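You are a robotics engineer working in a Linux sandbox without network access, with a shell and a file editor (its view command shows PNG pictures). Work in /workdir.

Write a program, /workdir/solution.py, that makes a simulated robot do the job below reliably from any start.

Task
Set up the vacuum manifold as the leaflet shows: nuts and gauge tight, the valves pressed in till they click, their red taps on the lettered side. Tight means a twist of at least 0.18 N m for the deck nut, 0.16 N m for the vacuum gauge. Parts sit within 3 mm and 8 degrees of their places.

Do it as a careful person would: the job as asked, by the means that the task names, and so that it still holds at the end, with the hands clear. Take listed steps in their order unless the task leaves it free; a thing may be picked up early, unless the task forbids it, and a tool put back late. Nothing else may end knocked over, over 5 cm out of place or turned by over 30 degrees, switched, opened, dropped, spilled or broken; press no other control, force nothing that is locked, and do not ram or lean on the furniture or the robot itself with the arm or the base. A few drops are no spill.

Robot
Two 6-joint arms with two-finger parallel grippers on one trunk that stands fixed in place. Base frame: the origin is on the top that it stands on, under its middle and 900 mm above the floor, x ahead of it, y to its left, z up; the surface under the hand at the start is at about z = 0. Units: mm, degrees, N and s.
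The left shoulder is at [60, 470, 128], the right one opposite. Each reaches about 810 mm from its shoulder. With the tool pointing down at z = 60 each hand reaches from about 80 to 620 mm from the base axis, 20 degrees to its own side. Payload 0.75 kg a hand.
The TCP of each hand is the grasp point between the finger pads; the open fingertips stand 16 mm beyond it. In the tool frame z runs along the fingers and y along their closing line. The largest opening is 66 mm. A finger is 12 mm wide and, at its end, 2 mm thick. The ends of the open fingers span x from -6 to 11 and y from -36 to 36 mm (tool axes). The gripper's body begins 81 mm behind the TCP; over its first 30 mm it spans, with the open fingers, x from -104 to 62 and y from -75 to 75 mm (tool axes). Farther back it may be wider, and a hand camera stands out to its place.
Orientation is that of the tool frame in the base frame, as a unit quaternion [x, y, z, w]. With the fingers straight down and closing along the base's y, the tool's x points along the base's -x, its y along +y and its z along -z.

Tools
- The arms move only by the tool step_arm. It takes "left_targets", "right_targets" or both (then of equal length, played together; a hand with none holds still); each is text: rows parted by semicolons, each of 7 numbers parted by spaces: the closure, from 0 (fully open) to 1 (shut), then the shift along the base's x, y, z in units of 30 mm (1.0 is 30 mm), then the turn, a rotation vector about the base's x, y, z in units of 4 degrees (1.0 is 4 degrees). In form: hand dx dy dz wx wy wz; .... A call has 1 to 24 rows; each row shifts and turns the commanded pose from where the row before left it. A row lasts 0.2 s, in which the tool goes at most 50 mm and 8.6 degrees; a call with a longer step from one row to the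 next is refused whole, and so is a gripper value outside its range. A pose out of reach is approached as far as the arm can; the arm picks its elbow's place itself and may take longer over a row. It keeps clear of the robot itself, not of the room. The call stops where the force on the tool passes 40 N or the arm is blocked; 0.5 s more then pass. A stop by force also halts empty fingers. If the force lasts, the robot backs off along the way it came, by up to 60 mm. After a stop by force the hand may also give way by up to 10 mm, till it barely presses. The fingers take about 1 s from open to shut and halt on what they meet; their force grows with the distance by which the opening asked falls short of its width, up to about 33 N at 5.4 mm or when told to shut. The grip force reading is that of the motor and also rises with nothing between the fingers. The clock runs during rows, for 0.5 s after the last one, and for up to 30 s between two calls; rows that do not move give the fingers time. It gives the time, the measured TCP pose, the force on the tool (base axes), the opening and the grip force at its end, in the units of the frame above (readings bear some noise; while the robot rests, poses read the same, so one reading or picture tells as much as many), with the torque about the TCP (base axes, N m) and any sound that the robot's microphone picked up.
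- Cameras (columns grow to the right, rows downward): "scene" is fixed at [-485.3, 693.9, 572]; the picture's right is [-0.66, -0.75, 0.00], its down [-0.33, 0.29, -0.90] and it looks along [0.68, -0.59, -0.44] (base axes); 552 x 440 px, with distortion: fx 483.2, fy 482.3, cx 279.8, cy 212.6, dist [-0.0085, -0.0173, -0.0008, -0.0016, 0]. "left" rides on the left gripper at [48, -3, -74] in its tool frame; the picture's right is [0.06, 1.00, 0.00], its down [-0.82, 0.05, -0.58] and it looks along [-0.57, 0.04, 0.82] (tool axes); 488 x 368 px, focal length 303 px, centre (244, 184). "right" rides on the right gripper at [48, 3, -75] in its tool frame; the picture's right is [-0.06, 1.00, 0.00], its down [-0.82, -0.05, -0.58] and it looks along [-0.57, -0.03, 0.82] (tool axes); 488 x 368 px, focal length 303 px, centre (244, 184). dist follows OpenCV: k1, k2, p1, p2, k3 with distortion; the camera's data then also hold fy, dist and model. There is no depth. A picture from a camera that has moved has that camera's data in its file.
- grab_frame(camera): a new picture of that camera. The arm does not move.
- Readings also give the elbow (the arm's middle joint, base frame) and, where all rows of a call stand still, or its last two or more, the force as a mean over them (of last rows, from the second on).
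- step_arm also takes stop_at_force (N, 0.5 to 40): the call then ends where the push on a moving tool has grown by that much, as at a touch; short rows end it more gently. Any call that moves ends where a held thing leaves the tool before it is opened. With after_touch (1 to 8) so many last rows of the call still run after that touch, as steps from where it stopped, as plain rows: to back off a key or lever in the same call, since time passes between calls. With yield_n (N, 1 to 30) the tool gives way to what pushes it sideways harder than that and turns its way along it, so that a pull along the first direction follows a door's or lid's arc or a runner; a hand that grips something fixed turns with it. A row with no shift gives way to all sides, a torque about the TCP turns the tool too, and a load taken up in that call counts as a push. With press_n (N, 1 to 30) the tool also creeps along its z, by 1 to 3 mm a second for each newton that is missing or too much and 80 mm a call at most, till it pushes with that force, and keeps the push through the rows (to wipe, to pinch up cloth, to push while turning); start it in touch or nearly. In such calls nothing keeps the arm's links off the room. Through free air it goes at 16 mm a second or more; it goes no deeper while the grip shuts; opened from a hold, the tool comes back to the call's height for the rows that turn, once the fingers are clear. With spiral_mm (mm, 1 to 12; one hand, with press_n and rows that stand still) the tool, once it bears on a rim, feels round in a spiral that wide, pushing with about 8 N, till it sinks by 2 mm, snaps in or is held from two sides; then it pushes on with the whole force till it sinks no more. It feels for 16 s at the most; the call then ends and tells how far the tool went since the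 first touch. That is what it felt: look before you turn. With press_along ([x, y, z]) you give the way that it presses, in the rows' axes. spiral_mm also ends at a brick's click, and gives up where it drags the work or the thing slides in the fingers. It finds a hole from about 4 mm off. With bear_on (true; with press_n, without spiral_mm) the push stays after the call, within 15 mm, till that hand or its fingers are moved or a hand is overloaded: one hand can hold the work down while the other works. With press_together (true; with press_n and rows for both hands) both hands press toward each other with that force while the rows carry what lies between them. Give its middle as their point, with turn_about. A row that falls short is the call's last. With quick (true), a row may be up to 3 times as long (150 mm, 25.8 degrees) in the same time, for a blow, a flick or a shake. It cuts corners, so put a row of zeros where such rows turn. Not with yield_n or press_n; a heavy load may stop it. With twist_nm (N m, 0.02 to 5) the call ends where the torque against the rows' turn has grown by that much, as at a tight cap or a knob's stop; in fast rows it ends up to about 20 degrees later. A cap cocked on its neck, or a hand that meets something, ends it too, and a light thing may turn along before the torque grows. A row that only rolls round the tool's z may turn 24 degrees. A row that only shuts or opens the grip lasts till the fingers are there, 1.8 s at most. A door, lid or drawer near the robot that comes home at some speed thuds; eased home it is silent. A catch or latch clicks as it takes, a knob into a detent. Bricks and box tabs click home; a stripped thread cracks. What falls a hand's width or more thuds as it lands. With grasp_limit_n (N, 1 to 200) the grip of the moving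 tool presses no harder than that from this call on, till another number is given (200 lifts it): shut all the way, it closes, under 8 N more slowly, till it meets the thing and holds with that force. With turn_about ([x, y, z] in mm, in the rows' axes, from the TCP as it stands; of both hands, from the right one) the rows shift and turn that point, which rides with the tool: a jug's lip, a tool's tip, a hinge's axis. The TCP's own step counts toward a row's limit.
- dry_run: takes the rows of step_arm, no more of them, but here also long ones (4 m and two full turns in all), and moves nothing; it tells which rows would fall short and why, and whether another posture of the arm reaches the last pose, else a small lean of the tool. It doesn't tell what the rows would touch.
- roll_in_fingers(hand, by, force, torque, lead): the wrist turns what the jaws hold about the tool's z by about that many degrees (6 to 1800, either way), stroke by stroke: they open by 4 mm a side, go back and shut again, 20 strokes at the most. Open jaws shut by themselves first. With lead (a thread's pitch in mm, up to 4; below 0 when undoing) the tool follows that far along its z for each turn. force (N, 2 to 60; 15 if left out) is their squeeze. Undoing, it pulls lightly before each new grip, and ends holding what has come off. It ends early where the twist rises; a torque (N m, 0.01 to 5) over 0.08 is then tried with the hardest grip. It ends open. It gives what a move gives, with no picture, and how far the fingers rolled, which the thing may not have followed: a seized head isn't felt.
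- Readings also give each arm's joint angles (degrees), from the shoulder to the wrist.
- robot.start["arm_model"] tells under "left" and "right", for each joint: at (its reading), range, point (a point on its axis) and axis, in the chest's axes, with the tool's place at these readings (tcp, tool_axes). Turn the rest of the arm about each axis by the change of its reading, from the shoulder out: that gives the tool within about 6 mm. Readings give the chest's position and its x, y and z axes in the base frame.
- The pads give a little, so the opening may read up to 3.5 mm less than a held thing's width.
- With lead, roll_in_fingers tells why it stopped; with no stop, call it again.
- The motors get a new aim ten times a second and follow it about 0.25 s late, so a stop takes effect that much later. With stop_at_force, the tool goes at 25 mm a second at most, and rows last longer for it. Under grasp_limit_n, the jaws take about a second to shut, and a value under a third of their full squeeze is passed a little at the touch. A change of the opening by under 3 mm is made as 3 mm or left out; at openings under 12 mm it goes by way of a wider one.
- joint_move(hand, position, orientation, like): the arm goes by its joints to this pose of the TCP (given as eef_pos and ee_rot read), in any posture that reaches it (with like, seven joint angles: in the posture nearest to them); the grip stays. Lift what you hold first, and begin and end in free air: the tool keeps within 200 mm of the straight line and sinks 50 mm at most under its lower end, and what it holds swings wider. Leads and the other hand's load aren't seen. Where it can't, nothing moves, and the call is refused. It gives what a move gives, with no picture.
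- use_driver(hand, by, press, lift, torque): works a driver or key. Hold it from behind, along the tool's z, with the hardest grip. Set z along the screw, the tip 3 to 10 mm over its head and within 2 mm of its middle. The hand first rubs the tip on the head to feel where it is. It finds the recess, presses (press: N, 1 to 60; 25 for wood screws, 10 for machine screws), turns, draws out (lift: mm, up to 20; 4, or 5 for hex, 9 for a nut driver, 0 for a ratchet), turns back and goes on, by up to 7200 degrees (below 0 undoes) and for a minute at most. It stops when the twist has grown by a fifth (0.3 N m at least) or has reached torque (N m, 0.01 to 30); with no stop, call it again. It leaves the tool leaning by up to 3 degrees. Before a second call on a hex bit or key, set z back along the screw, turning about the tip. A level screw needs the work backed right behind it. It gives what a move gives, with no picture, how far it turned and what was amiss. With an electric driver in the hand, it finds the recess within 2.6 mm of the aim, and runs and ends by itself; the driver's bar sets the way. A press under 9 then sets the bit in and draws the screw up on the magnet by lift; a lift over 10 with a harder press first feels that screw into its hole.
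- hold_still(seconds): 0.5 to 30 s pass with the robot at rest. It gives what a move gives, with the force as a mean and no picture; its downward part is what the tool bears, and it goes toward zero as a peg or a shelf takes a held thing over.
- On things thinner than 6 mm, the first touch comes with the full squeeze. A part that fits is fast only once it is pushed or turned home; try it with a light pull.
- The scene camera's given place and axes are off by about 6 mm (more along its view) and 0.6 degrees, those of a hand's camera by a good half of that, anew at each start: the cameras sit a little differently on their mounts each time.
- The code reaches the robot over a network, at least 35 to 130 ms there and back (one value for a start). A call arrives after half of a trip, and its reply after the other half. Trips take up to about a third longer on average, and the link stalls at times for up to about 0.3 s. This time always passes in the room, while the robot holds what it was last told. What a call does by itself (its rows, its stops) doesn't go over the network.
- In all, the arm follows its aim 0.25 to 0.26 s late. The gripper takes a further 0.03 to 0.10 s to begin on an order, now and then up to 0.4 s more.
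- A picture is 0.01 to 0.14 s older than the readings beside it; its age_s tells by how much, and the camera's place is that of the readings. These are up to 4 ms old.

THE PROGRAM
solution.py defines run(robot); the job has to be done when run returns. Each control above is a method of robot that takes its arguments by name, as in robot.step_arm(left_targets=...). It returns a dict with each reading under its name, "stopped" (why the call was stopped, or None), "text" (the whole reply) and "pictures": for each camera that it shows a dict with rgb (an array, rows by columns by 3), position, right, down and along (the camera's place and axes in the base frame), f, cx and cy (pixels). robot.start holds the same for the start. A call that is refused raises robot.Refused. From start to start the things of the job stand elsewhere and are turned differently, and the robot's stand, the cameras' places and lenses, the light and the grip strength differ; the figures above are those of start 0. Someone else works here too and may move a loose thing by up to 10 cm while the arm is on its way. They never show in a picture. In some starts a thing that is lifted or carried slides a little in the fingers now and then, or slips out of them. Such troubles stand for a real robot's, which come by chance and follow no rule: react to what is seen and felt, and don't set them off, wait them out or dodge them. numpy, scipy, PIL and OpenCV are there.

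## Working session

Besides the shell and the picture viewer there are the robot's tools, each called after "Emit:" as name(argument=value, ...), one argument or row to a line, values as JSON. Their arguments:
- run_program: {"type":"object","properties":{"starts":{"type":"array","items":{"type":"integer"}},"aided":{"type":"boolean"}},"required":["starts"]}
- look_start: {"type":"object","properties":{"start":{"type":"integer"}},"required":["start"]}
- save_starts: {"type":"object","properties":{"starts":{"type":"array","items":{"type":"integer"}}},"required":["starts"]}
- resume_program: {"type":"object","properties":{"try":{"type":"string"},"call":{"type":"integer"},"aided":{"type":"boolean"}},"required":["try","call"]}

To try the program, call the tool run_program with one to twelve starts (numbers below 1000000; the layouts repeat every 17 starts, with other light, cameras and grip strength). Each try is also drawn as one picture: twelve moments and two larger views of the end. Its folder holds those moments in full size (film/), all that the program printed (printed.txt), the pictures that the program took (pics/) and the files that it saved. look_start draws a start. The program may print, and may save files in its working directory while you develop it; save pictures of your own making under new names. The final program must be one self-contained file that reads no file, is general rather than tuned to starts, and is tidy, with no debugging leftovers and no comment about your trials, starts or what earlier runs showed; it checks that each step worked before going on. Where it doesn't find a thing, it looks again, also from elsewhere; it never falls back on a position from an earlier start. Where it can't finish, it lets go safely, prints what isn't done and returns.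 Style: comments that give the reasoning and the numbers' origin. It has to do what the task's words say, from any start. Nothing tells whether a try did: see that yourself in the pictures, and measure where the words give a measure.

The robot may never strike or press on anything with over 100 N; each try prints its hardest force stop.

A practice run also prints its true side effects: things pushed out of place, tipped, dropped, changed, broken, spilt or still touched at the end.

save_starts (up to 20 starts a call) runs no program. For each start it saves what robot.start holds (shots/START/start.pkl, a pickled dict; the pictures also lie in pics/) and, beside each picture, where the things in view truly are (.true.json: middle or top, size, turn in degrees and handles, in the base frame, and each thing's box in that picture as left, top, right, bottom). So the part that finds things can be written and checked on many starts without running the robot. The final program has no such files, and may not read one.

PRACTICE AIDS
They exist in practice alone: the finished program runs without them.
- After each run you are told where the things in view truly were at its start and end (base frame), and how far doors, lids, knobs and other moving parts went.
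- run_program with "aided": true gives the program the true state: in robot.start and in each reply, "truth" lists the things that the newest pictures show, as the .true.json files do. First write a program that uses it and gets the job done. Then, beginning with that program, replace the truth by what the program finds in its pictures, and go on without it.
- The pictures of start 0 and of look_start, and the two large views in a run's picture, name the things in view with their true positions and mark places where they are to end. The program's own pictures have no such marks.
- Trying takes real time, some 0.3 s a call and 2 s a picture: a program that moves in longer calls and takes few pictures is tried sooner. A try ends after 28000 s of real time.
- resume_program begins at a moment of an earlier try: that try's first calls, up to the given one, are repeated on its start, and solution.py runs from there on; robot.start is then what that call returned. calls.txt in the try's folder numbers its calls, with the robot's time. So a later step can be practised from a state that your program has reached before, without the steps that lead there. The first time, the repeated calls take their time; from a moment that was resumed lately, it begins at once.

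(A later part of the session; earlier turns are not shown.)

```bash
cd /workdir && cat src/d_world.py
```

```text
# ---------------------------------------------------------------------------- the estimate

class Node:
    """A frame that hangs on another, or on the bench.  Its small errors are six of the states."""

    def __init__(self, world, name="", shape=None, hold=None):
        self.world, self.name, self.shape, self.hold = world, name, shape, hold
        self.parent, self.local, self.known = None, np.eye(4), False
        self.slot = world.new_states(6)
        world.nodes.append(self)

    def pose(self):
        return self.parent.pose() @ self.local if self.parent else self.local

    def jacobian(self):
        """How the states move this frame in the world."""
        matrix = self.parent.jacobian() if self.parent else np.zeros((6, len(self.world.cov)))
        matrix[:, self.slot] += adjoint(self.pose())
        return matrix

    def nudge(self, change):
        self.local = self.local @ exp(change[self.slot])

    def root(self):
        """The lowest part of the stack that this one belongs to."""
        return self.parent.root() if self.parent and self.parent.shape else self

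    def stack(self):
        return [part for part in self.world.parts() if part.root() is self]

    def put(self, parent, local, sigma):
        """Start afresh from this pose."""
        self.parent, self.local, self.known = parent, local, True
        self.world.cov[self.slot] = self.world.cov[:, self.slot] = 0
        self.loosen(sigma)
        return self

    def loosen(self, sigma, about=np.eye(4)):
        """Allow for a motion of this size in the axes of a frame, which is given in this one."""
        motion = adjoint(about) * sigma
        self.world.cov[self.slot, self.slot] += motion @ motion.T

    def hand_to(self, parent, sigma):
        """Hang on another frame from now on, without moving."""
        pose, motion = self.pose(), self.jacobian()
        if parent:
            motion -= parent.jacobian()
        change = np.eye(len(self.world.cov))
        change[self.slot] = adjoint(inv(pose)) @ motion
        self.world.cov = change @ self.world.cov @ change.T
        self.parent, self.local = parent, inv(parent.pose()) @ pose if parent else pose
        self.loosen(sigma)


class World:
    """The poses of all frames with their joint covariance: an iterated Kalman filter."""

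    # However many points a part shows, its model is only so exact.
    MODEL_ERROR = spread(.15, .1)

    def __init__(self):
        self.nodes, self.cov = [], np.zeros((0, 0))

    def new_states(self, count):
        self.cov = np.pad(self.cov, (0, count))
        return slice(len(self.cov) - count, len(self.cov))

    def save(self):
        return self.cov.copy(), [dict(vars(node)) for node in self.nodes]

    def restore(self, saved):
        self.cov = saved[0].copy()
        for node, values in zip(self.nodes, saved[1]):
            vars(node).update(values)

    def parts(self):
        return [node for node in self.nodes if node.shape and node.known]

    def sightings(self, picture, camera, parts):
        """For each of these parts that should show: points, pixels, normals, kinds."""
        back = inv(camera.pose())
        poses = {part: back @ part.pose() for part in self.parts()}
        found = {}
        for part in parts:
            screens = [(other.shape, pose) for other, pose in poses.items() if other is not part]
            sighting = picture.visible(part.shape, poses[part], screens)
            if len(sighting[0]) >= 6:
                found[part] = sighting
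        return found

    @staticmethod
    def gradients(picture, pose, points, normal):
        """How far the pixels go along their normals when the part moves in its own axes."""
        seen = apply(pose, points)
        slope = np.c_[normal, -(normal * seen[:, :2]).sum(1) / seen[:, 2]]
        slope = slope * picture.focal / seen[:, 2:] @ pose[:3, :3]
        return np.c_[slope, np.cross(points, slope)]

    @staticmethod
    def relative(part, camera):
        """How the states move a part against the camera, in the part's axes."""
        return adjoint(inv(part.pose())) @ (part.jacobian() - camera.jacobian())

    def fit(self, picture, camera, sight, reaches, shift=(0, 0)):
        """Move the states so that the edges which sight() lists lie on those of the picture.

        The first search is made this far, in px, from where the edges are expected.
        """
        size = len(self.cov)
        total, gain = np.zeros(size), self.cov
        for reach in reaches:
            matches = {}
            for part, (points, pixels, normal, kind) in sight().items():
                offset, strength = picture.search(pixels + shift, normal, kind, reach)
                matches[part] = (points, normal, offset + ((pixels + shift) * normal).sum(1)[:, None],
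                                 np.minimum(strength / 10, 1), self.relative(part, camera))
            # The width of the robust weights shrinks from the search's reach to an edge's noise.
            for width in np.geomspace(reach, max(.6, reach / 6), 4):
                back = inv(camera.pose())
                information, pull = np.zeros((size, size)), np.zeros(size)
                for part, (points, normal, target, trust, motion) in matches.items():
                    pose = back @ part.pose()
                    miss = target - (picture.project(apply(pose, points)) * normal).sum(1)[:, None]
                    weight = trust / (1 + ((miss - (normal @ shift)[:, None]) / width) ** 2) ** 2
                    pick = np.arange(len(points)), weight.argmax(1)
                    rows = self.gradients(picture, pose, points, normal)
                    weighted = rows.T * weight[pick] / (1.5 * width) ** 2
                    capped = np.linalg.solve(np.eye(6) + weighted @ rows * self.MODEL_ERROR ** 2,
                                             weighted)
                    information += motion.T @ (capped @ rows) @ motion
                    pull += motion.T @ (capped @ miss[pick])
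                gain = np.linalg.solve(np.eye(size) + self.cov @ information, self.cov)
                change = gain @ (pull + information @ total) - total
                total, shift = total + change, (0, 0)
                for node in self.nodes:
                    node.nudge(change)
        self.cov = (gain + gain.T) / 2

    def doubt(self, picture, camera, sightings):
        """How uncertain it is, in px, where these edges lie."""
        variance = []
        for part, (points, _, normal, _) in sightings.items():
            pose = inv(camera.pose()) @ part.pose()
            rows = self.gradients(picture, pose, points, normal) @ self.relative(part, camera)
            variance.extend(((rows @ self.cov) * rows).sum(1))
        return np.sqrt(np.percentile(variance, 85))

    def match(self, picture, camera, stack, doubt):
        """Fit a stack of parts, after sliding it to where it matches best.

        Returns the parts' agreement; if that is poor, nothing is learnt and None is returned.
        """
        sight = partial(self.sightings, picture, camera, stack)
        edges = [np.concatenate(column) for column in zip(*sight().values())]
        if not edges:
            return None
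        shift = picture.best_shift(*edges[1:], doubt) if doubt > 1 else (0, 0)
        # Stray edges meet a quarter of the points or so, the right ones well over half.
        saved, best = self.save(), (.5, None, self.save())
        # A wide search copes with a wrong turn or distance, a narrow one with edges close together.
        for reaches in (5, 4, 3, 2), (2, 2, 2):
            self.restore(saved)
            self.fit(picture, camera, sight, reaches, shift)
            counts = self.agreement(picture, camera, stack)
            shown, met = sum(counts.values(), np.array([1e-9, 0]))
            if met / shown > best[0]:
                best = (met / shown, counts, self.save())
            if best[0] > .75:
                break
        self.restore(best[2])
        return best[1]

    def agreement(self, picture, camera, parts):
        """For each part: how many of its points should show, and how many lie on an edge."""
        counts = {}
        for part, (_, pixels, normal, kind) in self.sightings(picture, camera, parts).items():
            offset = picture.search(pixels, normal, kind, 3)[0]
            counts[part] = np.array([len(pixels), (np.abs(offset).min(1) < .9).sum()])
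        return counts

    def update(self, picture, camera, wanted=None, ignored=None):
        """Learn from a picture, stack by stack; returns the agreement of the parts that fit."""
        stacks, counts = {}, {}
        parts = [part for part in self.parts() if part is not ignored]
        for part, seen in self.sightings(picture, camera, parts).items():
            stacks.setdefault(part.root(), {})[part] = seen
        sizes = {root: sum(len(seen[0]) for seen in stack.values()) for root, stack in stacks.items()}
        for root in sorted(stacks, key=sizes.get, reverse=True):
            doubt = self.doubt(picture, camera, stacks[root])
            seen = apply(inv(camera.pose()) @ root.pose(), root.shape.rows[:, :3])
            share = picture.shows(picture.project(seen)).mean()
            # A glimpse of a thing can fit in a wrong place, so it only counts where well foreseen.
            if sizes[root] >= 30 and doubt < (20 if share > .6 or root is wanted else 8):
                counts.update(self.match(picture, camera, list(stacks[root]), doubt) or {})
        return counts
```

```bash
cd /workdir && cat src/e_arm.py
```

```text
# ---------------------------------------------------------------------------- the arms

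JOINTS = [0, 1, 3, 4, 5, 6]                   # the third of the seven readings is a dummy
FULL_OPENING = 66.0
# Friction holds each joint back by this much (degrees) in the way that it last moved; measured
# from the readings of moves to and fro.
FRICTION_LAG = np.array([.14, .97, .52, .16, .28, .2])


class Linkage(Node):
    """An arm's joints.  Its states are each joint's offset and its give under gravity."""

    def __init__(self, world, model, chest):
        super().__init__(world)
        self.give_slot = world.new_states(6)
        self.offset, self.give = np.zeros(6), np.zeros(6)
        self.axes = np.array(model["axis"])[JOINTS]
        self.axes /= np.linalg.norm(self.axes, axis=1)[:, None]
        self.shoulder = np.array(model["point"][1]) + UP * chest[2]
        self.points = np.array(model["point"])[JOINTS] - model["point"][1]
        self.zero = self.angles = np.array(model["at"])[JOINTS]
        self.limits = np.array(model["range"])[JOINTS]
        self.tool = frame(Rotation.from_matrix(np.array(model["tool_axes"]).T).as_matrix(),
                          np.subtract(model["tcp"], model["point"][1]))
        # The task tells of errors of 2 to 6 degrees at the hand, which change with the load.
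        self.parent = Node(world).put(None, frame(None, self.shoulder), spread((7, 7, 4), .4))
        self.loosen(np.full(6, 2.0))
        world.cov[self.give_slot, self.give_slot] = np.eye(6) * .5 ** 2

    def chain(self, angles):
        """From the shoulder: the tool's pose, the joints' axes and points on them."""
        pose, axes, points = np.eye(4), [], []
        for axis, point, turn in zip(self.axes, self.points, (angles - self.zero) * DEG):
            axes.append(pose[:3, :3] @ axis)
            points.append(apply(pose, point))
            rotation = rotation_of(axis * turn)
            pose = pose @ frame(rotation, point - rotation @ point)
        return pose @ self.tool, np.array(axes), np.array(points)

    def load(self, angles):
        """Gravity's torque on each joint in N m, from rough masses of the links and the hand."""
        tool, axes, points = self.chain(angles)
        masses = ((.8, (points[1] + points[2]) / 2, 2), (.7, (points[2] + points[4]) / 2, 3),
                  (.4, points[4], 4), (.9, apply(tool, (0, 0, -110)), 6))
        torque = np.zeros(6)
        for mass, centre, joints in masses:
            lever = centre - points[:joints]
            torque[:joints] += mass * (axes[:joints, 1] * lever[:, 0] - axes[:joints, 0] * lever[:, 1])
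        return torque * 9.81e-3

    def bent(self, angles):
        return angles + self.offset + self.give * self.load(angles)

    def read_pose(self, angles):
        """The tool's pose as the robot reads it at these angles."""
        return frame(None, self.shoulder) @ self.chain(angles)[0]

    def pose(self, angles=None):
        return self.parent.pose() @ self.chain(self.bent(self.angles if angles is None else angles))[0]

    def jacobian(self):
        _, axes, points = self.chain(self.bent(self.angles))
        turns = adjoint(self.parent.pose()) @ np.c_[np.cross(points, axes), axes].T * DEG
        matrix = self.parent.jacobian()
        matrix[:, self.slot], matrix[:, self.give_slot] = turns, turns * self.load(self.angles)
        return matrix

    def nudge(self, change):
        self.offset, self.give = self.offset + change[self.slot], self.give + change[self.give_slot]

    def rates(self, angles):
        """The tool's shift and turn for a degree of each joint."""
        tool, axes, points = self.chain(angles)
        return np.c_[np.cross(axes, tool[:3, 3] - points), axes].T * DEG

    def solve(self, target, angles, pose_at):
        """The angles near these at which pose_at gives the target; None if there are none."""
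        for _ in range(40):
            miss = gap(pose_at(angles), target)
            if np.abs(miss / spread(.01, .005)).max() < 1:
                return angles
            step = np.linalg.lstsq(self.rates(angles), miss, rcond=None)[0]
            angles = angles + step / max(1, np.abs(step).max() / 20)
        return None


class Arm:
    """Moves a hand to true poses, and keeps the estimate in step with its readings."""

    def __init__(self, robot, world, side):
        self.robot, self.world, self.side = robot, world, side
        self.links = Linkage(world, robot.start["arm_model"][side], robot.start["chest position"])
        self.tool = Node(world).put(self.links, np.eye(4), self.UNMODELLED)
        self.closure, self.held, self.heard = 0.0, None, ""
        self.note(robot.start)
        self.last_view = self.top = self.links.angles
        self.commanded = self.links.read_pose(self.links.angles)[:3, :3]
        data = robot.start["pictures"][side]
        self.mount = inv(self.links.read_pose(self.links.angles)) @ self.camera_pose(data)
        self.camera = Node(world).put(self.tool, self.mount, spread((2, 2, 4), .35))
        self.fit_fingers(Picture(data))

    # What the joints' model leaves unexplained; it changes over about 100 mm of travel.
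    UNMODELLED = spread(.7, .2)

    @staticmethod
    def camera_pose(data):
        axes = np.array([data["right"], data["down"], data["along"]]).T
        return frame(Rotation.from_matrix(axes).as_matrix(), data["position"])

    def note(self, reply):
        """Take in a reply's readings; the TCP's is finer than the angles', so it refines them."""
        angles = np.array(reply[self.side + "_joint angles"])[JOINTS]
        rates = self.links.rates(angles)[:3]
        miss = reply[self.side + "_eef_pos"] - self.links.read_pose(angles)[:3, 3]
        self.links.angles = angles + rates.T @ np.linalg.solve(rates @ rates.T + np.eye(3), miss)
        self.opening = reply[self.side + "_gripper_width"]
        self.reply = reply
        self.heard += reply["text"].partition("heard:")[2].partition("\n")[0]

    def fit_fingers(self, picture):
        """The fingers are fixed to the tool, so their outline tells where the camera sits."""
        points, along, outward = [], [], []
        for side in (-1, 1):
            outline = finger_outline(self.opening, side)
            for k, count, out in ((0, 30, -side), (1, 12, -side), (3, 30, side)):
                points.extend(np.linspace(outline[k], outline[k + 1], count + 2)[1:-1])
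                along += [outline[k + 1] - outline[k]] * count
                outward += [(0, out, 0)] * count
        points, along, outward = np.array(points), np.array(along), np.array(outward)

        def sight():
            pixels, normal = picture.normals(inv(self.camera.local), points, along / 50, outward)
            ok = picture.shows(pixels)
            return {self.tool: (points[ok], pixels[ok], normal[ok], np.full(ok.sum(), DARK))}

        self.world.fit(picture, self.camera, sight, (30, 20, 12, 6, 3, 2))

    def pose(self):
        return self.tool.pose()

    def photo(self):
        """A new picture.  The unmodelled error fades with the way gone since the last one."""
        data = self.robot.grab_frame(camera=self.side)["pictures"][self.side]
        way = gap(self.links.read_pose(self.last_view), self.links.read_pose(self.links.angles))
        kept = .97 * np.exp(-np.square(way / spread(100, 25)).sum())
        self.last_view = self.links.angles
        self.tool.local = exp(kept * gap(np.eye(4), self.tool.local))
        self.world.cov[self.tool.slot] *= kept
        self.world.cov[:, self.tool.slot] *= kept
        self.tool.loosen(self.UNMODELLED * np.sqrt(1 - kept ** 2))
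        picture = Picture(data)
        picture.mask_fingers(inv(self.camera.local), self.opening)
        return picture

    def angles_for(self, target, near=None):
        """The readings at which the tool is truly at the target, or None out of reach."""
        links = self.links
        angles = links.solve(target @ inv(self.tool.local), links.angles if near is None else near,
                             links.pose)
        if angles is None or (angles < links.limits[:, 0] + 2).any() \
                or (angles > links.limits[:, 1] - 2).any():
            return None
        return angles

    def send(self, steps, **options):
        """Play these shifts and turns as rows; False if a wanted stop ended them."""
        for first in range(0, len(steps), 24):
            rows = steps[first:first + 24]
            text = ";".join(" ".join(f"{v:.5f}" for v in (self.closure, *row / spread(30, 4)))
                            for row in rows)
            self.note(self.robot.step_arm(**{self.side + "_targets": text}, **options))
            for row in rows:
                self.commanded = rotation_of(row[3:]) @ self.commanded
            stopped = self.reply["stopped"]
            if stopped:
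                self.commanded = self.links.read_pose(self.links.angles)[:3, :3]
            if self.held and self.opening < .6 * self.held.hold.width:
                raise Trouble(f"the {self.held.name} slipped out of the fingers")
            if stopped and not options:
                raise Trouble(f"the {self.side} arm: {stopped}")
            if stopped:
                return False
        return True

    def play(self, commands, **options):
        """Lead the command through these joint angles."""
        steps, last = [], self.links.read_pose(self.links.angles)
        for command in commands:
            pose = self.links.read_pose(command)
            step, last = gap(last, pose), pose
            parts = int(max(np.linalg.norm(step[:3]) / 48, np.linalg.norm(step[3:]) / DEG / 8.4)) + 1
            steps += [step / parts] * parts
        return self.send(steps, **options)

    def follow(self, path, **options):
        """Go through these joint angles, each command leading its joint by the friction's lag.

        The lead is taken back at the end, or else the joints would creep on.
        """
        angles, commands, run, lag = self.links.angles, [], np.zeros(6), np.zeros(6)
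        for ahead in path:
            turn = ahead - angles
            run = np.where(run * turn >= 0, run + turn, turn)
            lag = np.where(np.abs(run) > .04, FRICTION_LAG * np.sign(run), lag)
            commands.append(ahead + lag)
            angles = ahead
        return self.play(commands + [commands[-1], angles], **options)

    def line(self, targets, step):
        """Joint angles along straight lines through true poses, at most step mm apart."""
        pose, path = self.pose(), [self.links.angles]
        for target in targets:
            way = gap(pose, target)
            rows = max(np.linalg.norm(way[:3]) / step, np.linalg.norm(way[3:]) / DEG / 7)
            for share in np.linspace(0, 1, int(rows + .99) + 1)[1:]:
                between = frame(rotation_of(way[3:] * share) @ pose[:3, :3], pose[:3, 3] + way[:3] * share)
                path.append(self.angles_for(between, path[-1]))
                if path[-1] is None:
                    raise Trouble(f"the {self.side} arm cannot reach {between[:3, 3].round()}")
            pose = target
        return path[1:] or path

    def move(self, *targets, step=35.0, **options):
        return self.follow(self.line(targets, step), **options)

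    def glide(self, target, step=2.5, **options):
        """Go on towards a pose with no lead, as the joints are sliding that way already."""
        return self.play(self.line([target], step), **options)

    def approach(self, target, point=(0, 0, 15), height=20.0):
        """Come down onto a pose with a point of the tool on its mark to about 0.7 mm.

        Small moves to and fro vanish in the friction.  So the way is a slant on which the waist
        slides too, in stages that each make up for most of the miss; the rest of it is noise.
        """
        side = np.cross(UP, target[:3, 3] - self.links.shoulder)
        slant = height * UP + 7 * side / np.linalg.norm(side)
        mark = frame(None, slant) @ target @ at(*point)
        self.move(mark @ inv(at(*point)))
        self.top = self.links.angles
        for share in (.6, .33, .13, 0):
            pose = self.pose() @ at(*point)
            miss = gap(pose, mark) * np.repeat([.75, .5], 3)
            ahead = frame(None, share * slant) @ target @ at(*point)
            aim = frame(rotation_of(miss[3:]) @ pose[:3, :3], pose[:3, 3] + miss[:3] + gap(mark, ahead)[:3])
            self.glide(aim @ inv(at(*point)))
            mark = ahead

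    def relax(self):
        """Take back the lag that the joints built up in an approach, so that they stay put."""
        turn = self.links.angles - self.top
        self.play([self.links.angles - np.clip(turn, -FRICTION_LAG, FRICTION_LAG)])

    def press(self, force):
        """Push straight down, and ease off again, or the soft arm would lunge when let go.

        Under a load from below the hand swings outwards; a lead of one in five leaves no side force.
        """
        inward = (self.links.shoulder - self.pose()[:3, 3]) * (1, 1, 0)
        turn = self.links.read_pose(self.links.angles)[:3, :3] @ self.pose()[:3, :3].T
        way = turn @ (.2 * inward / np.linalg.norm(inward) - UP)
        for push, rows in ((force, 10), (1, 6)):
            self.send([np.zeros(6)] * rows, press_n=push, press_along=way.tolist())

    def roll(self, angle, step=23.0, **options):
        """Turn the last joint alone, clockwise from above.

        That takes the commanded axis of the tool; the measured one sags by a degree or two.
        """
        rows = int(abs(angle) / step) + 1
        return self.send([np.r_[0, 0, 0, self.commanded[:, 2] * angle * DEG / rows]] * rows, **options)

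    def rolled(self):
        """How far the last joint stands clockwise from the middle of its range."""
        return self.links.angles[5] * np.sign(self.links.axes[5] @ self.links.tool[:3, 2])

    def posture_for(self, target):
        """The readings for a pose with the elbow up and the wrist unflipped, or None."""
        x, y, _ = apply(target, (0, 0, -200)) - self.links.shoulder     # the wrist is 200 mm back
        waist = self.links.axes[0, 2] * np.arctan2(y, x) / DEG
        return self.angles_for(target, np.array([waist, 0, 70, 0, 90, 0]))

    def raised(self, pose, height):
        """A pose lifted to this height, and drawn towards the shoulder as far as that takes."""
        inward = (self.links.shoulder - pose[:3, 3]) * (1, 1, 0)
        for share in np.arange(0, .3, .03):
            lifted = frame(None, UP * max(height - pose[2, 3], 0) + share * inward) @ pose
            if self.posture_for(lifted) is not None:
                return lifted
        raise Trouble(f"the {self.side} arm cannot reach {pose[:3, 3].round()}")

    def travel(self, target, height):
        """Rise to this height, swing over the target by the joints, and sink onto it."""
        start, end = self.raised(self.pose(), height), self.raised(target, height)
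        first, last = self.posture_for(start), self.posture_for(end)
        way = [start]
        for share in np.linspace(0, 1, 2 + int(np.abs(last - first).max() / 20))[1:-1]:
            between = self.links.pose(first + share * (last - first)) @ self.tool.local
            way.append(self.raised(between, min(start[2, 3], end[2, 3])))
        self.move(*way, end, target)

    def set_opening(self, opening, **options):
        self.closure = float(np.clip(1 - opening / FULL_OPENING, 0, 1))
        self.play([self.links.angles], **options)
```

```bash
cd /workdir && cat src/f_bench.py
```

```text
# ---------------------------------------------------------------------------- finding things

BENCH_LOW, BENCH_HIGH = np.array([10, -440]), np.array([540, 610])     # where the hands can work
ON_BENCH = spread((25, 25, .2), (.1, .1, 8))       # just found: only the bench's plane is certain
NUDGED = spread((2, 2, .1), (.03, .03, .7))        # what a touch does to a loose thing
IN_RACK = spread(.4, (1.5, 1.5, 3))
# Each arm's views (x, y, z, yaw) of its half of the bench; they overlap and differ in direction.
VIEWS = {"left": ((250, 330, 230, -90), (260, 380, 220, 0), (320, 440, 220, 90), (330, 300, 240, 90),
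                  (140, 140, 210, 0), (260, 200, 240, -90), (330, 200, 240, -140)),
         "right": ((250, -160, 260, 90), (250, -260, 260, 90), (250, -350, 260, 90),
                   (330, -240, 200, 0), (260, -260, 200, 170), (330, -230, 200, -70),
                   (200, -120, 200, 20))}
PARKED = {"left": (300, 380, 220, 0), "right": (300, -380, 220, 30)}
# The trunk, the arms' feet, and the back of the bench, where the leaflet and other things stand.
KEEP_OFF = np.array([[(-45, -45, 0), (45, 45, 600)], [(-50, 360, 0), (170, 580, 200)],
                     [(-50, -580, 0), (170, -360, 200)], [(480, -900, 0), (900, 900, 600)]], float)

# How a part is gripped: the height of the finger tips on it, the opening beforehand, what the
# opening then reads, where the camera may look (in the part's axes) and how the tool may lean.
Hold = namedtuple("Hold", "z opening width yaws leans", defaults=[(0,)])
ROUND = tuple(range(-180, 180, 15))


def grip_pose(hold, yaw, lean):
    """The tool in the part's frame.  The tips end 17 mm beyond the TCP, 2.4 mm off its axis."""
    return pointing(0, 0, hold.z, yaw, lean) @ at(-2.4, 0, -17)


def hand_points(opening):
    """Points on the fingers and under the gripper's body and camera, in the tool frame."""
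    fingers = np.vstack([finger_outline(opening, side)[:6] for side in (-1, 1)])
    body = [(x, y, -81) for x in (-104, -50, 0, 62) for y in (-75, 0, 75)]
    return np.vstack([fingers, (fingers[:-1] + fingers[1:]) / 2, body, (62, 0, -65)])


def box_distance(points, corners):
    """How far the nearest point is from a box; below zero inside it."""
    out = np.maximum(corners[0] - points, points - corners[1])
    return (np.linalg.norm(np.maximum(out, 0), axis=1) + np.minimum(out[:, :2].max(1), 0)
            * (out[:, 2] < 0)).min()


class Bench:
    """The things of the job, and the ways to find them."""

    def __init__(self, robot):
        self.robot, self.world = robot, World()
        world = self.world
        self.base = Node(world, "manifold base", base_shape())
        self.deck = Node(world, "deck", deck_shape(), Hold(2.5, 66, 57.6, (0, 180)))
        # The trough is held by its middle wall; leaning, the camera sees past the fingers.
        self.trough = Node(world, "waste trough", trough_shape(), Hold(32, 36, 11, (-90, 90), (20,)))
        self.gauge = Node(world, "gauge", gauge_shape(), Hold(14, 62, 42, ROUND))
        self.rack = Node(world, "valve rack", rack_shape(45))
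        self.funnel_rack = Node(world, "funnel rack", rack_shape(22.3), Hold(4, 62, 44, (0, 180)))
        self.nuts = [Node(world, f"nut {k + 1}", nut_shape(), Hold(3, 44, 24.8, ROUND)) for k in range(2)]
        self.valves, self.columns, self.funnels = (
            [Node(world, f"{name} {k + 1}", shape, hold) for k in range(4)] for name, shape, hold in (
                ("valve", valve_shape(), Hold(24, 32, 13, (90,))),
                ("column", column_shape(), Hold(19, 32, 13, ROUND)),
                ("funnel", funnel_shape(), Hold(33, 35, 21.2, ROUND, (15, 25)))))
        self.homes, self.racked = {}, {self.rack: {}, self.funnel_rack: {}}
        for k, x in enumerate(RACK_HOLES):
            self.racked[self.rack][self.valves[k]] = at(x, -22.5, 8.2, -90)
            self.racked[self.rack][self.columns[k]] = at(x, 22.5, 8.2)
            self.racked[self.funnel_rack][self.funnels[k]] = at(x, 0, 5)
        self.left, self.right = Arm(robot, world, "left"), Arm(robot, world, "right")

    def other(self, arm):
        return self.right if arm is self.left else self.left

    def park(self, arm):
        if np.hypot(*(arm.pose()[:2, 3] - PARKED[arm.side][:2])) > 20:
            arm.travel(pointing(*PARKED[arm.side]), self.safe_height(arm))

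    def look(self, arm, wanted=None, ignored=None):
        """Take a picture and learn from it; returns it with the agreement of the parts seen."""
        picture = arm.photo()
        return picture, self.world.update(picture, arm.camera, wanted, ignored)

    def turns_of(self, thing):
        """The turns that a search has to try, given the thing's symmetry."""
        if thing.hold and thing.hold.yaws is ROUND:
            return [0]
        if thing in (self.base, self.rack) and not thing.known:
            return np.arange(-180, 180, 2.5)
        return yaw_of(thing.pose()) * thing.known + np.arange(-90, 90, 2.5)

    def find(self, thing, arm, picture):
        """Search a picture for a thing on the bench, and keep the place that fits best."""
        world, camera = self.world, arm.camera.pose()
        before, turns = world.save(), self.turns_of(thing)
        if not thing.known:
            for part, local in self.racked.get(thing, {}).items():
                part.put(thing, local, IN_RACK)
        stack = thing.put(None, np.eye(4), ON_BENCH).stack()
        middle = camera[:2, 3] + 200 * camera[:2, 2]
        places = picture.scan(camera, [(part.shape, part.pose()) for part in stack],
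                              np.maximum(middle - 280, BENCH_LOW), np.minimum(middle + 280, BENCH_HIGH), turns)
        if thing is self.base:                # its body looks the same from both ends
            places += [place @ at(2 * BODY_X, yaw=180) for place in places]
        unplaced, best, best_score = world.save(), None, 0
        for place in places:
            if any(other.parent is None and other is not thing
                   and np.hypot(*gap(other.pose(), place)[:2]) < 25 for other in world.parts()):
                continue
            thing.put(None, place, ON_BENCH)
            shown, met = sum((world.match(picture, arm.camera, stack, 2) or {}).values(), np.zeros(2))
            if met > max(.6 * shown, 35) and met - .5 * shown > best_score:
                best, best_score = world.save(), met - .5 * shown
            world.restore(unplaced)
        world.restore(best or before)
        return best is not None

    def search(self, arm, things, views):
        """Look from view to view until these things are found."""
        for view in views:
            arm.travel(pointing(*view), max(view[2], self.safe_height(arm)))
            picture, _ = self.look(arm)
            things = [thing for thing in things if not self.find(thing, arm, picture)]
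            if not things:
                return
        raise Trouble("cannot find the " + " and the ".join(thing.name for thing in things))

    def views_of(self, arm, place):
        """Views from several sides that have this place on the bench in their middle."""
        outward = place - arm.links.shoulder
        yaws = np.arctan2(outward[1], outward[0]) / DEG + np.array([0, 70, -70, 140, -140])
        back = max(110, np.hypot(*outward[:2]) - 480)
        views = [(*apply(at(*place[:2], 0, yaw), (-back, 0, 190)), yaw) for yaw in yaws]
        return [view for view in views if arm.posture_for(pointing(*view)) is not None
                and self.clearance(apply(pointing(*view), hand_points(FULL_OPENING)), []) > 15]

    def in_place(self, arm, thing):
        """Whether a loose thing still stands where it was; if not, it is found again."""
        thing.loosen(NUDGED)
        was = thing.pose()
        picture, counts = self.look(arm, thing)
        if thing in counts:
            return np.linalg.norm(gap(was, thing.pose())[:3]) < 15
        if arm.held:                          # what it holds blocks this camera's view
            self.park(arm)
            self.relocate(self.other(arm), thing)
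            self.park(self.other(arm))
        elif not self.find(thing, arm, picture):
            self.relocate(arm, thing)
        return False

    def relocate(self, arm, thing):
        arm.set_opening(FULL_OPENING)
        self.search(arm, [thing], self.views_of(arm, thing.pose()[:3, 3]) + list(VIEWS[arm.side]))

    def safe_height(self, arm):
        """A height of the TCP at which the fingers and their load pass 30 mm over all parts."""
        load = arm.held.stack() if arm.held else []
        tops = [part.pose()[2, 3] + part.shape.corners()[1, 2] for part in self.world.parts()
                if not part.root().parent]
        hang = [arm.pose()[2, 3] - part.pose()[2, 3] for part in load]
        return max(tops + [STUD_TOP]) + max(hang + [20]) + 30

    def clearance(self, points, ignored):
        """How far these points stay from all that stands on the bench."""
        return min([box_distance(points, corners) for corners in KEEP_OFF]
                   + [box_distance(apply(inv(part.pose()), points), part.shape.corners())
                      for part in self.world.parts() if part not in ignored and not part.root().parent])

    def best_grip(self, arm, part, pose, ignored):
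        """The grip on a part at this pose that is in reach and leaves most room: merit, grip."""
        best = (-np.inf, None)
        for lean in part.hold.leans:
            for yaw in part.hold.yaws:
                grip = grip_pose(part.hold, yaw, lean)
                tool = pose @ grip
                # Beyond 20 mm more room is of no use; then an upright, unwound wrist is better.
                room = min(self.clearance(apply(tool, hand_points(part.hold.opening)), ignored), 20)
                if room - lean / 10 > best[0]:
                    angles = arm.posture_for(at(z=80) @ tool)
                    if angles is not None and arm.posture_for(tool) is not None:
                        best = max(best, (room - lean / 10 - abs(angles[5]) / 50, grip), key=lambda b: b[0])
        return best
```

```bash
cd /workdir && cat src/g_hands.py src/h_job.py
```

```text
# ---------------------------------------------------------------------------- handling things

PADS = at(2.4, 0, 8)                          # the middle of the grip, in the tool frame
SETTLED = spread(.05, (.4, .4, .5))           # the push fits have some play
SHIFTED = spread((1, .4, 1), (1, 3, 1))       # between flat pads a part mainly rocks and slides


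def heading(pose):
    """Where a tool's camera looks."""
    return wrap(yaw_of(pose) + 180)


class Hands(Bench):
    """Picking up, setting down and fitting."""

    def check_hold(self, arm):
        """Look how the part sits in the fingers now."""
        part, picture = arm.held, arm.photo()
        for scale in (1, 3):
            part.loosen(SHIFTED * scale, inv(part.local) @ PADS)
            if self.world.match(picture, arm.camera, part.stack(), 4 * scale):
                return picture
        raise Trouble(f"the {part.name} does not show in the fingers")

    def pick(self, arm, part):
        hold = part.hold
        for _ in range(6):
            grip = self.best_grip(arm, part, part.pose(), part.stack() or [part])[1]
            if grip is None:
                raise Trouble(f"the {part.name} is out of the {arm.side} arm's reach")
            arm.travel(part.pose() @ grip @ at(15, 0, -80), self.safe_height(arm))
            arm.set_opening(hold.opening, grasp_limit_n=200)
            if not self.in_place(arm, part.root()):
                continue
            arm.move(at(z=20) @ part.pose() @ grip @ at(z=-12))
            if not self.in_place(arm, part.root()):
                continue
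            arm.approach(at(z=9) @ part.pose() @ grip)
            if arm.glide(part.pose() @ grip, stop_at_force=12):
                arm.relax()
            arm.set_opening(0)
            if abs(arm.opening - hold.width) < 3:
                part.hand_to(arm.tool, spread(.8, .5))
                arm.held = part
                return
            arm.set_opening(hold.opening)
            arm.move(at(z=50) @ arm.pose(), step=15)
        raise Trouble(f"cannot get hold of the {part.name}")

    def lift(self, arm, height=40):
        arm.move(at(z=height) @ arm.pose(), step=12)
        self.check_hold(arm)

    def release(self, arm, parent):
        """Open the fingers, and draw them off upwards."""
        part, arm.held = arm.held, None
        part.hand_to(parent, spread(1, 2))
        arm.set_opening(min(part.hold.width + 13, part.hold.opening))
        arm.move(at(z=45) @ arm.pose(), step=12)

    def lower(self, arm, place, force):
        """Sink until the held part bears on something; returns its height over this place.

        The joints' friction can pass for a touch, so it goes on as long as it gets any lower.
        """
        part, height = arm.held, np.inf
        for _ in range(4):
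            below = at(z=-9) @ place @ inv(part.local)
            if height < np.inf:
                below = at(z=-9 - height) @ arm.pose()
            arm.glide(below, stop_at_force=force)
            height, before = gap(place, part.pose())[2], height
            if height < 2.5 or height > before - 1:
                break
        return height

    def set_down(self, arm, spot):
        """Carry the held thing to a spot on the bench; just over the bench if that way is free."""
        thing = arm.held
        self.lift(arm, 10)
        above = at(z=10) @ spot @ inv(thing.local)
        way = gap(arm.pose(), above)
        points = np.vstack([hand_points(arm.opening), apply(thing.local, thing.shape.rows[::4, :3])])
        if min(self.clearance(apply(frame(None, share * way[:3]) @ arm.pose(), points), [])
               for share in np.linspace(0, 1, 12)) > 10 + np.linalg.norm(way[3:]) * 150:
            arm.move(above, step=15)
        else:
            arm.travel(above, self.safe_height(arm))
        self.check_hold(arm)
        self.lower(arm, spot, 6)
        self.release(arm, None)
        thing.put(None, at(*thing.pose()[:2, 3], 0, yaw_of(thing.pose())), NUDGED)
        self.in_place(arm, thing)

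    def pass_left(self, thing):
        """The right hand moves a thing to a free spot where the left hand can take from it."""
        self.park(self.left)
        self.pick(self.right, thing)
        self.homes.setdefault(thing, at(*thing.pose()[:2, 3], 0, yaw_of(thing.pose())))
        stack, offers = thing.stack(), []
        yaw = yaw_of(thing.pose())
        yaw -= wrap(yaw, 180) if thing.hold.yaws is not ROUND else 0
        for x in range(110, 400, 20):
            for y in range(-160, 50, 10):
                spot = at(x, y, 0, yaw)
                room = self.clearance(apply(spot, thing.shape.rows[::4, :3]), stack)
                far = max(np.hypot(*(arm.links.shoulder[:2] - (x, y))) for arm in (self.left, self.right))
                if room > 15:
                    offers.append((far - 2 * min(room, 35), x, y))
        for _, x, y in sorted(offers)[:60]:
            spot = at(x, y, 0, yaw)
            tool = spot @ inv(thing.local)
            if self.clearance(apply(tool, hand_points(thing.hold.opening)), stack) > 12 \
                    and self.right.posture_for(at(z=60) @ tool) is not None \
                    and all(self.best_grip(self.left, part, spot @ inv(thing.pose()) @ part.pose(), stack)[0] > 8
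                            for part in (stack[1:] or stack)):
                self.set_down(self.right, spot)
                return self.park(self.right)
        raise Trouble(f"there is no free spot to pass the {thing.name} to the left hand")

    def take(self, arm, part):
        """Get a part into this hand, with the other's help if it is too far off."""
        if arm is self.left and self.best_grip(arm, part, part.pose(), part.root().stack())[1] is None:
            self.pass_left(part.root())
        self.pick(arm, part)
        self.lift(arm)

    def fit(self, arm, support, seat, depth, facing, aside=(0, 0)):
        """Put the held part into its seat, which is given in the supporting part's frame.

        It enters by depth; facing is where the camera is to look, in the base's axes.
        The part is turned to suit that as far as its symmetry allows.
        """
        part = arm.held
        turn = yaw_of(self.base.pose()) + facing - heading(support.pose() @ seat @ inv(part.local))
        if part.hold.yaws is not ROUND:
            turn -= wrap(turn, 360 / len(part.hold.yaws))
        seat = seat @ at(yaw=turn)

        def place():
            """Upright, whatever the lean of the part below."""
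            pose = support.pose() @ seat
            return at(*pose[:3, 3], yaw_of(pose))

        def tool(height, shift=(0, 0)):
            return frame(None, self.base.pose()[:3, :3] @ (*shift, height)) @ place() @ inv(part.local)

        bias, sighted = np.zeros(3), False
        for attempt in range(12):
            if not sighted:
                arm.travel(tool(depth + 45, aside), self.safe_height(arm))
                self.check_hold(arm)
                if not self.in_place(arm, self.base):
                    continue
            arm.move(tool(depth + 20))
            sighted = self.base in self.world.update(self.check_hold(arm), arm.camera, self.base) or not sighted
            # The fits leave about a millimetre.  Each approach misses by chance, so take a good one.
            for _ in range(4):
                arm.approach(frame(None, bias) @ tool(depth + 1.5), part.local[:3, 3])
                if np.linalg.norm((gap(place(), part.pose())[:3] - bias)[:2]) < .75:
                    break
            height = self.lower(arm, frame(None, bias) @ place(), 6)
            if height < depth - 2:
                return
            bias = gap(part.pose(), place())[:3] * (1, 1, 0)
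            bias *= .5 / np.linalg.norm(bias)
            arm.move(at(z=12) @ arm.pose(), step=6)
            self.base.loosen(NUDGED / 3)
        raise Trouble(f"the {part.name} does not go into its place")

    def seated(self, arm, part, seat):
        """Look whether a part that was let go sits where it should."""
        part.put(part.parent, seat, spread((.7, .7, 3), (3, 3, 5)))
        self.base.loosen(NUDGED)
        for other in self.valves + self.columns + self.funnels:
            other.loosen(SETTLED)
        picture, counts = self.look(arm, self.base, part)
        found = self.base in counts and self.world.match(picture, arm.camera, [part], 4)
        miss = gap(seat, part.local)
        return found and np.linalg.norm(miss[:3]) < 2 and np.linalg.norm(miss[3:]) < 7 * DEG

    def screw(self, arm, part, seat, tips):
        """Run a nut or the gauge down its thread, stroke by stroke, and tighten it.

        Off the wrist's axis a gripped part would drag the base round, so each grip is aimed anew.
        """
        def grip():
            return pointing(*apply(self.base.pose() @ seat, UP * tips), heading(arm.pose())) @ at(-.5, 0, -17)

        def regrip(rolled, force):
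            arm.set_opening(part.hold.width + 14)
            arm.roll(rolled - arm.rolled())
            part.loosen(spread((.05, .05, 1), .01))
            facing = heading(arm.pose())
            while not self.in_place(arm, self.base):
                arm.travel(pointing(*apply(self.base.pose() @ seat, UP * (tips + 50)), facing),
                           self.safe_height(arm))
            for _ in range(3):
                if np.abs(gap(arm.pose() @ at(z=15), grip() @ at(z=15)) / spread((1.3, 1.3, 3.5), 1.5)).max() < 1:
                    break
                arm.approach(grip())
                arm.relax()
            arm.set_opening(0, grasp_limit_n=force)

        arm.held = None
        part.put(self.base, at(z=5.5) @ seat, spread((.1, .1, 2), .1))
        for _ in range(14):
            regrip(-160, 18)
            # A stroke takes it 0.9 mm down.  The last ones are slow, as a stop comes 0.25 s late.
            if arm.roll(160 - arm.rolled(), 23 if gap(seat, part.local)[2] > 2.3 else 7, twist_nm=.12):
                part.local = at(z=-.9) @ part.local
                continue
            regrip(-100, 200)
            if not arm.roll(57, 2.5, twist_nm=.25):
                arm.set_opening(part.hold.width + 14)
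                return arm.move(at(z=45) @ arm.pose(), step=12)
        raise Trouble(f"the {part.name} does not get tight")


# ---------------------------------------------------------------------------- the job

class Job(Hands):
    """The leaflet's steps."""

    def survey(self):
        self.search(self.right, [self.trough, self.funnel_rack, self.gauge, *self.nuts], VIEWS["right"])
        self.park(self.right)
        self.search(self.left, [self.base, self.deck, self.rack], VIEWS["left"])

    def lay(self, part, seat, depth, facing, aside):
        self.take(self.left, part)
        self.fit(self.left, self.base, seat, depth, facing, aside)
        self.release(self.left, self.base)
        if not self.seated(self.left, part, seat):
            raise Trouble(f"the {part.name} does not sit right")

    def fasten(self, arm, part, seat, depth, facing, aside, tips):
        self.park(self.other(arm))
        self.take(arm, part)
        self.fit(arm, self.base, at(z=5.5) @ seat, depth, facing, aside)
        self.screw(arm, part, seat, tips)
        if not self.seated(arm, part, seat):
            raise Trouble(f"the {part.name} does not sit right")

    def click_in(self, valve, seat):
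        arm = self.left
        self.park(self.right)
        if valve.parent is not self.deck:
            self.take(arm, valve)
            self.fit(arm, self.deck, seat, 10, 90)
            arm.heard = ""
            arm.press(15)
            self.release(arm, self.deck)
        for _ in range(4):
            if self.seated(arm, valve, seat) and "snap" in arm.heard:
                return
            # The smooth valve slides in the pads at about 25 N, so go on with the tips on its rim.
            rim = valve.pose() @ pointing(0, 0, VALVE_TOP + 2, 90) @ at(-2.4, 0, -17)
            arm.move(at(z=20) @ rim)
            arm.set_opening(6)
            arm.approach(rim)
            arm.press(30)
            arm.move(at(z=30) @ arm.pose(), step=12)
            arm.set_opening(valve.hold.opening)
        raise Trouble(f"the {valve.name} does not click")

    def plug(self, part, support, seat, depth, facing):
        arm = self.left
        self.park(self.right)
        self.take(arm, part)
        self.fit(arm, support, seat, depth, facing)
        arm.press(3)
        self.release(arm, support)
        if not self.seated(arm, part, seat):
            raise Trouble(f"the {part.name} does not sit right")

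    def tidy_up(self):
        """Put the funnel rack back where it stood, and take the hands away."""
        self.park(self.left)
        rack = self.funnel_rack
        if rack in self.homes:
            self.pick(self.right, rack)
            self.set_down(self.right, self.homes[rack])
        self.park(self.right)

    def steps(self):
        deck_top = BODY_TOP + DECK_TOP
        steps = [("survey", self.survey),
                 ("trough", lambda: self.lay(self.trough, at(BODY_X, 0, 14), 46, 90, (0, 0))),
                 ("deck", lambda: self.lay(self.deck, at(BODY_X, 0, BODY_TOP), 24, 0, (-40, 55)))]
        for nut, x in zip(self.nuts, STUDS):
            steps.append((nut.name, lambda nut=nut, x=x: self.fasten(
                self.left, nut, at(BODY_X + x, 0, deck_top), 6, 90, (0, -20), 6)))
        steps.append(("gauge", lambda: self.fasten(self.right, self.gauge, at(POST_X, 0, POST_TOP), 5.5, 180, (45, 0), 16)))
        ports = PORTS[::-1]
        for valve, x in zip(self.valves, ports):
            steps.append((valve.name, lambda valve=valve, x=x: self.click_in(valve, at(x, 0, 2))))
        for column, valve in zip(self.columns, self.valves):
            steps.append((column.name, lambda column=column, valve=valve: self.plug(column, valve, at(z=31), 10, 90)))
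        for funnel, column in zip(self.funnels, self.columns):
            steps.append((funnel.name, lambda funnel=funnel, column=column: self.plug(funnel, column, at(z=23), 13, 0)))
        return steps + [("tidying up", self.tidy_up)]
```

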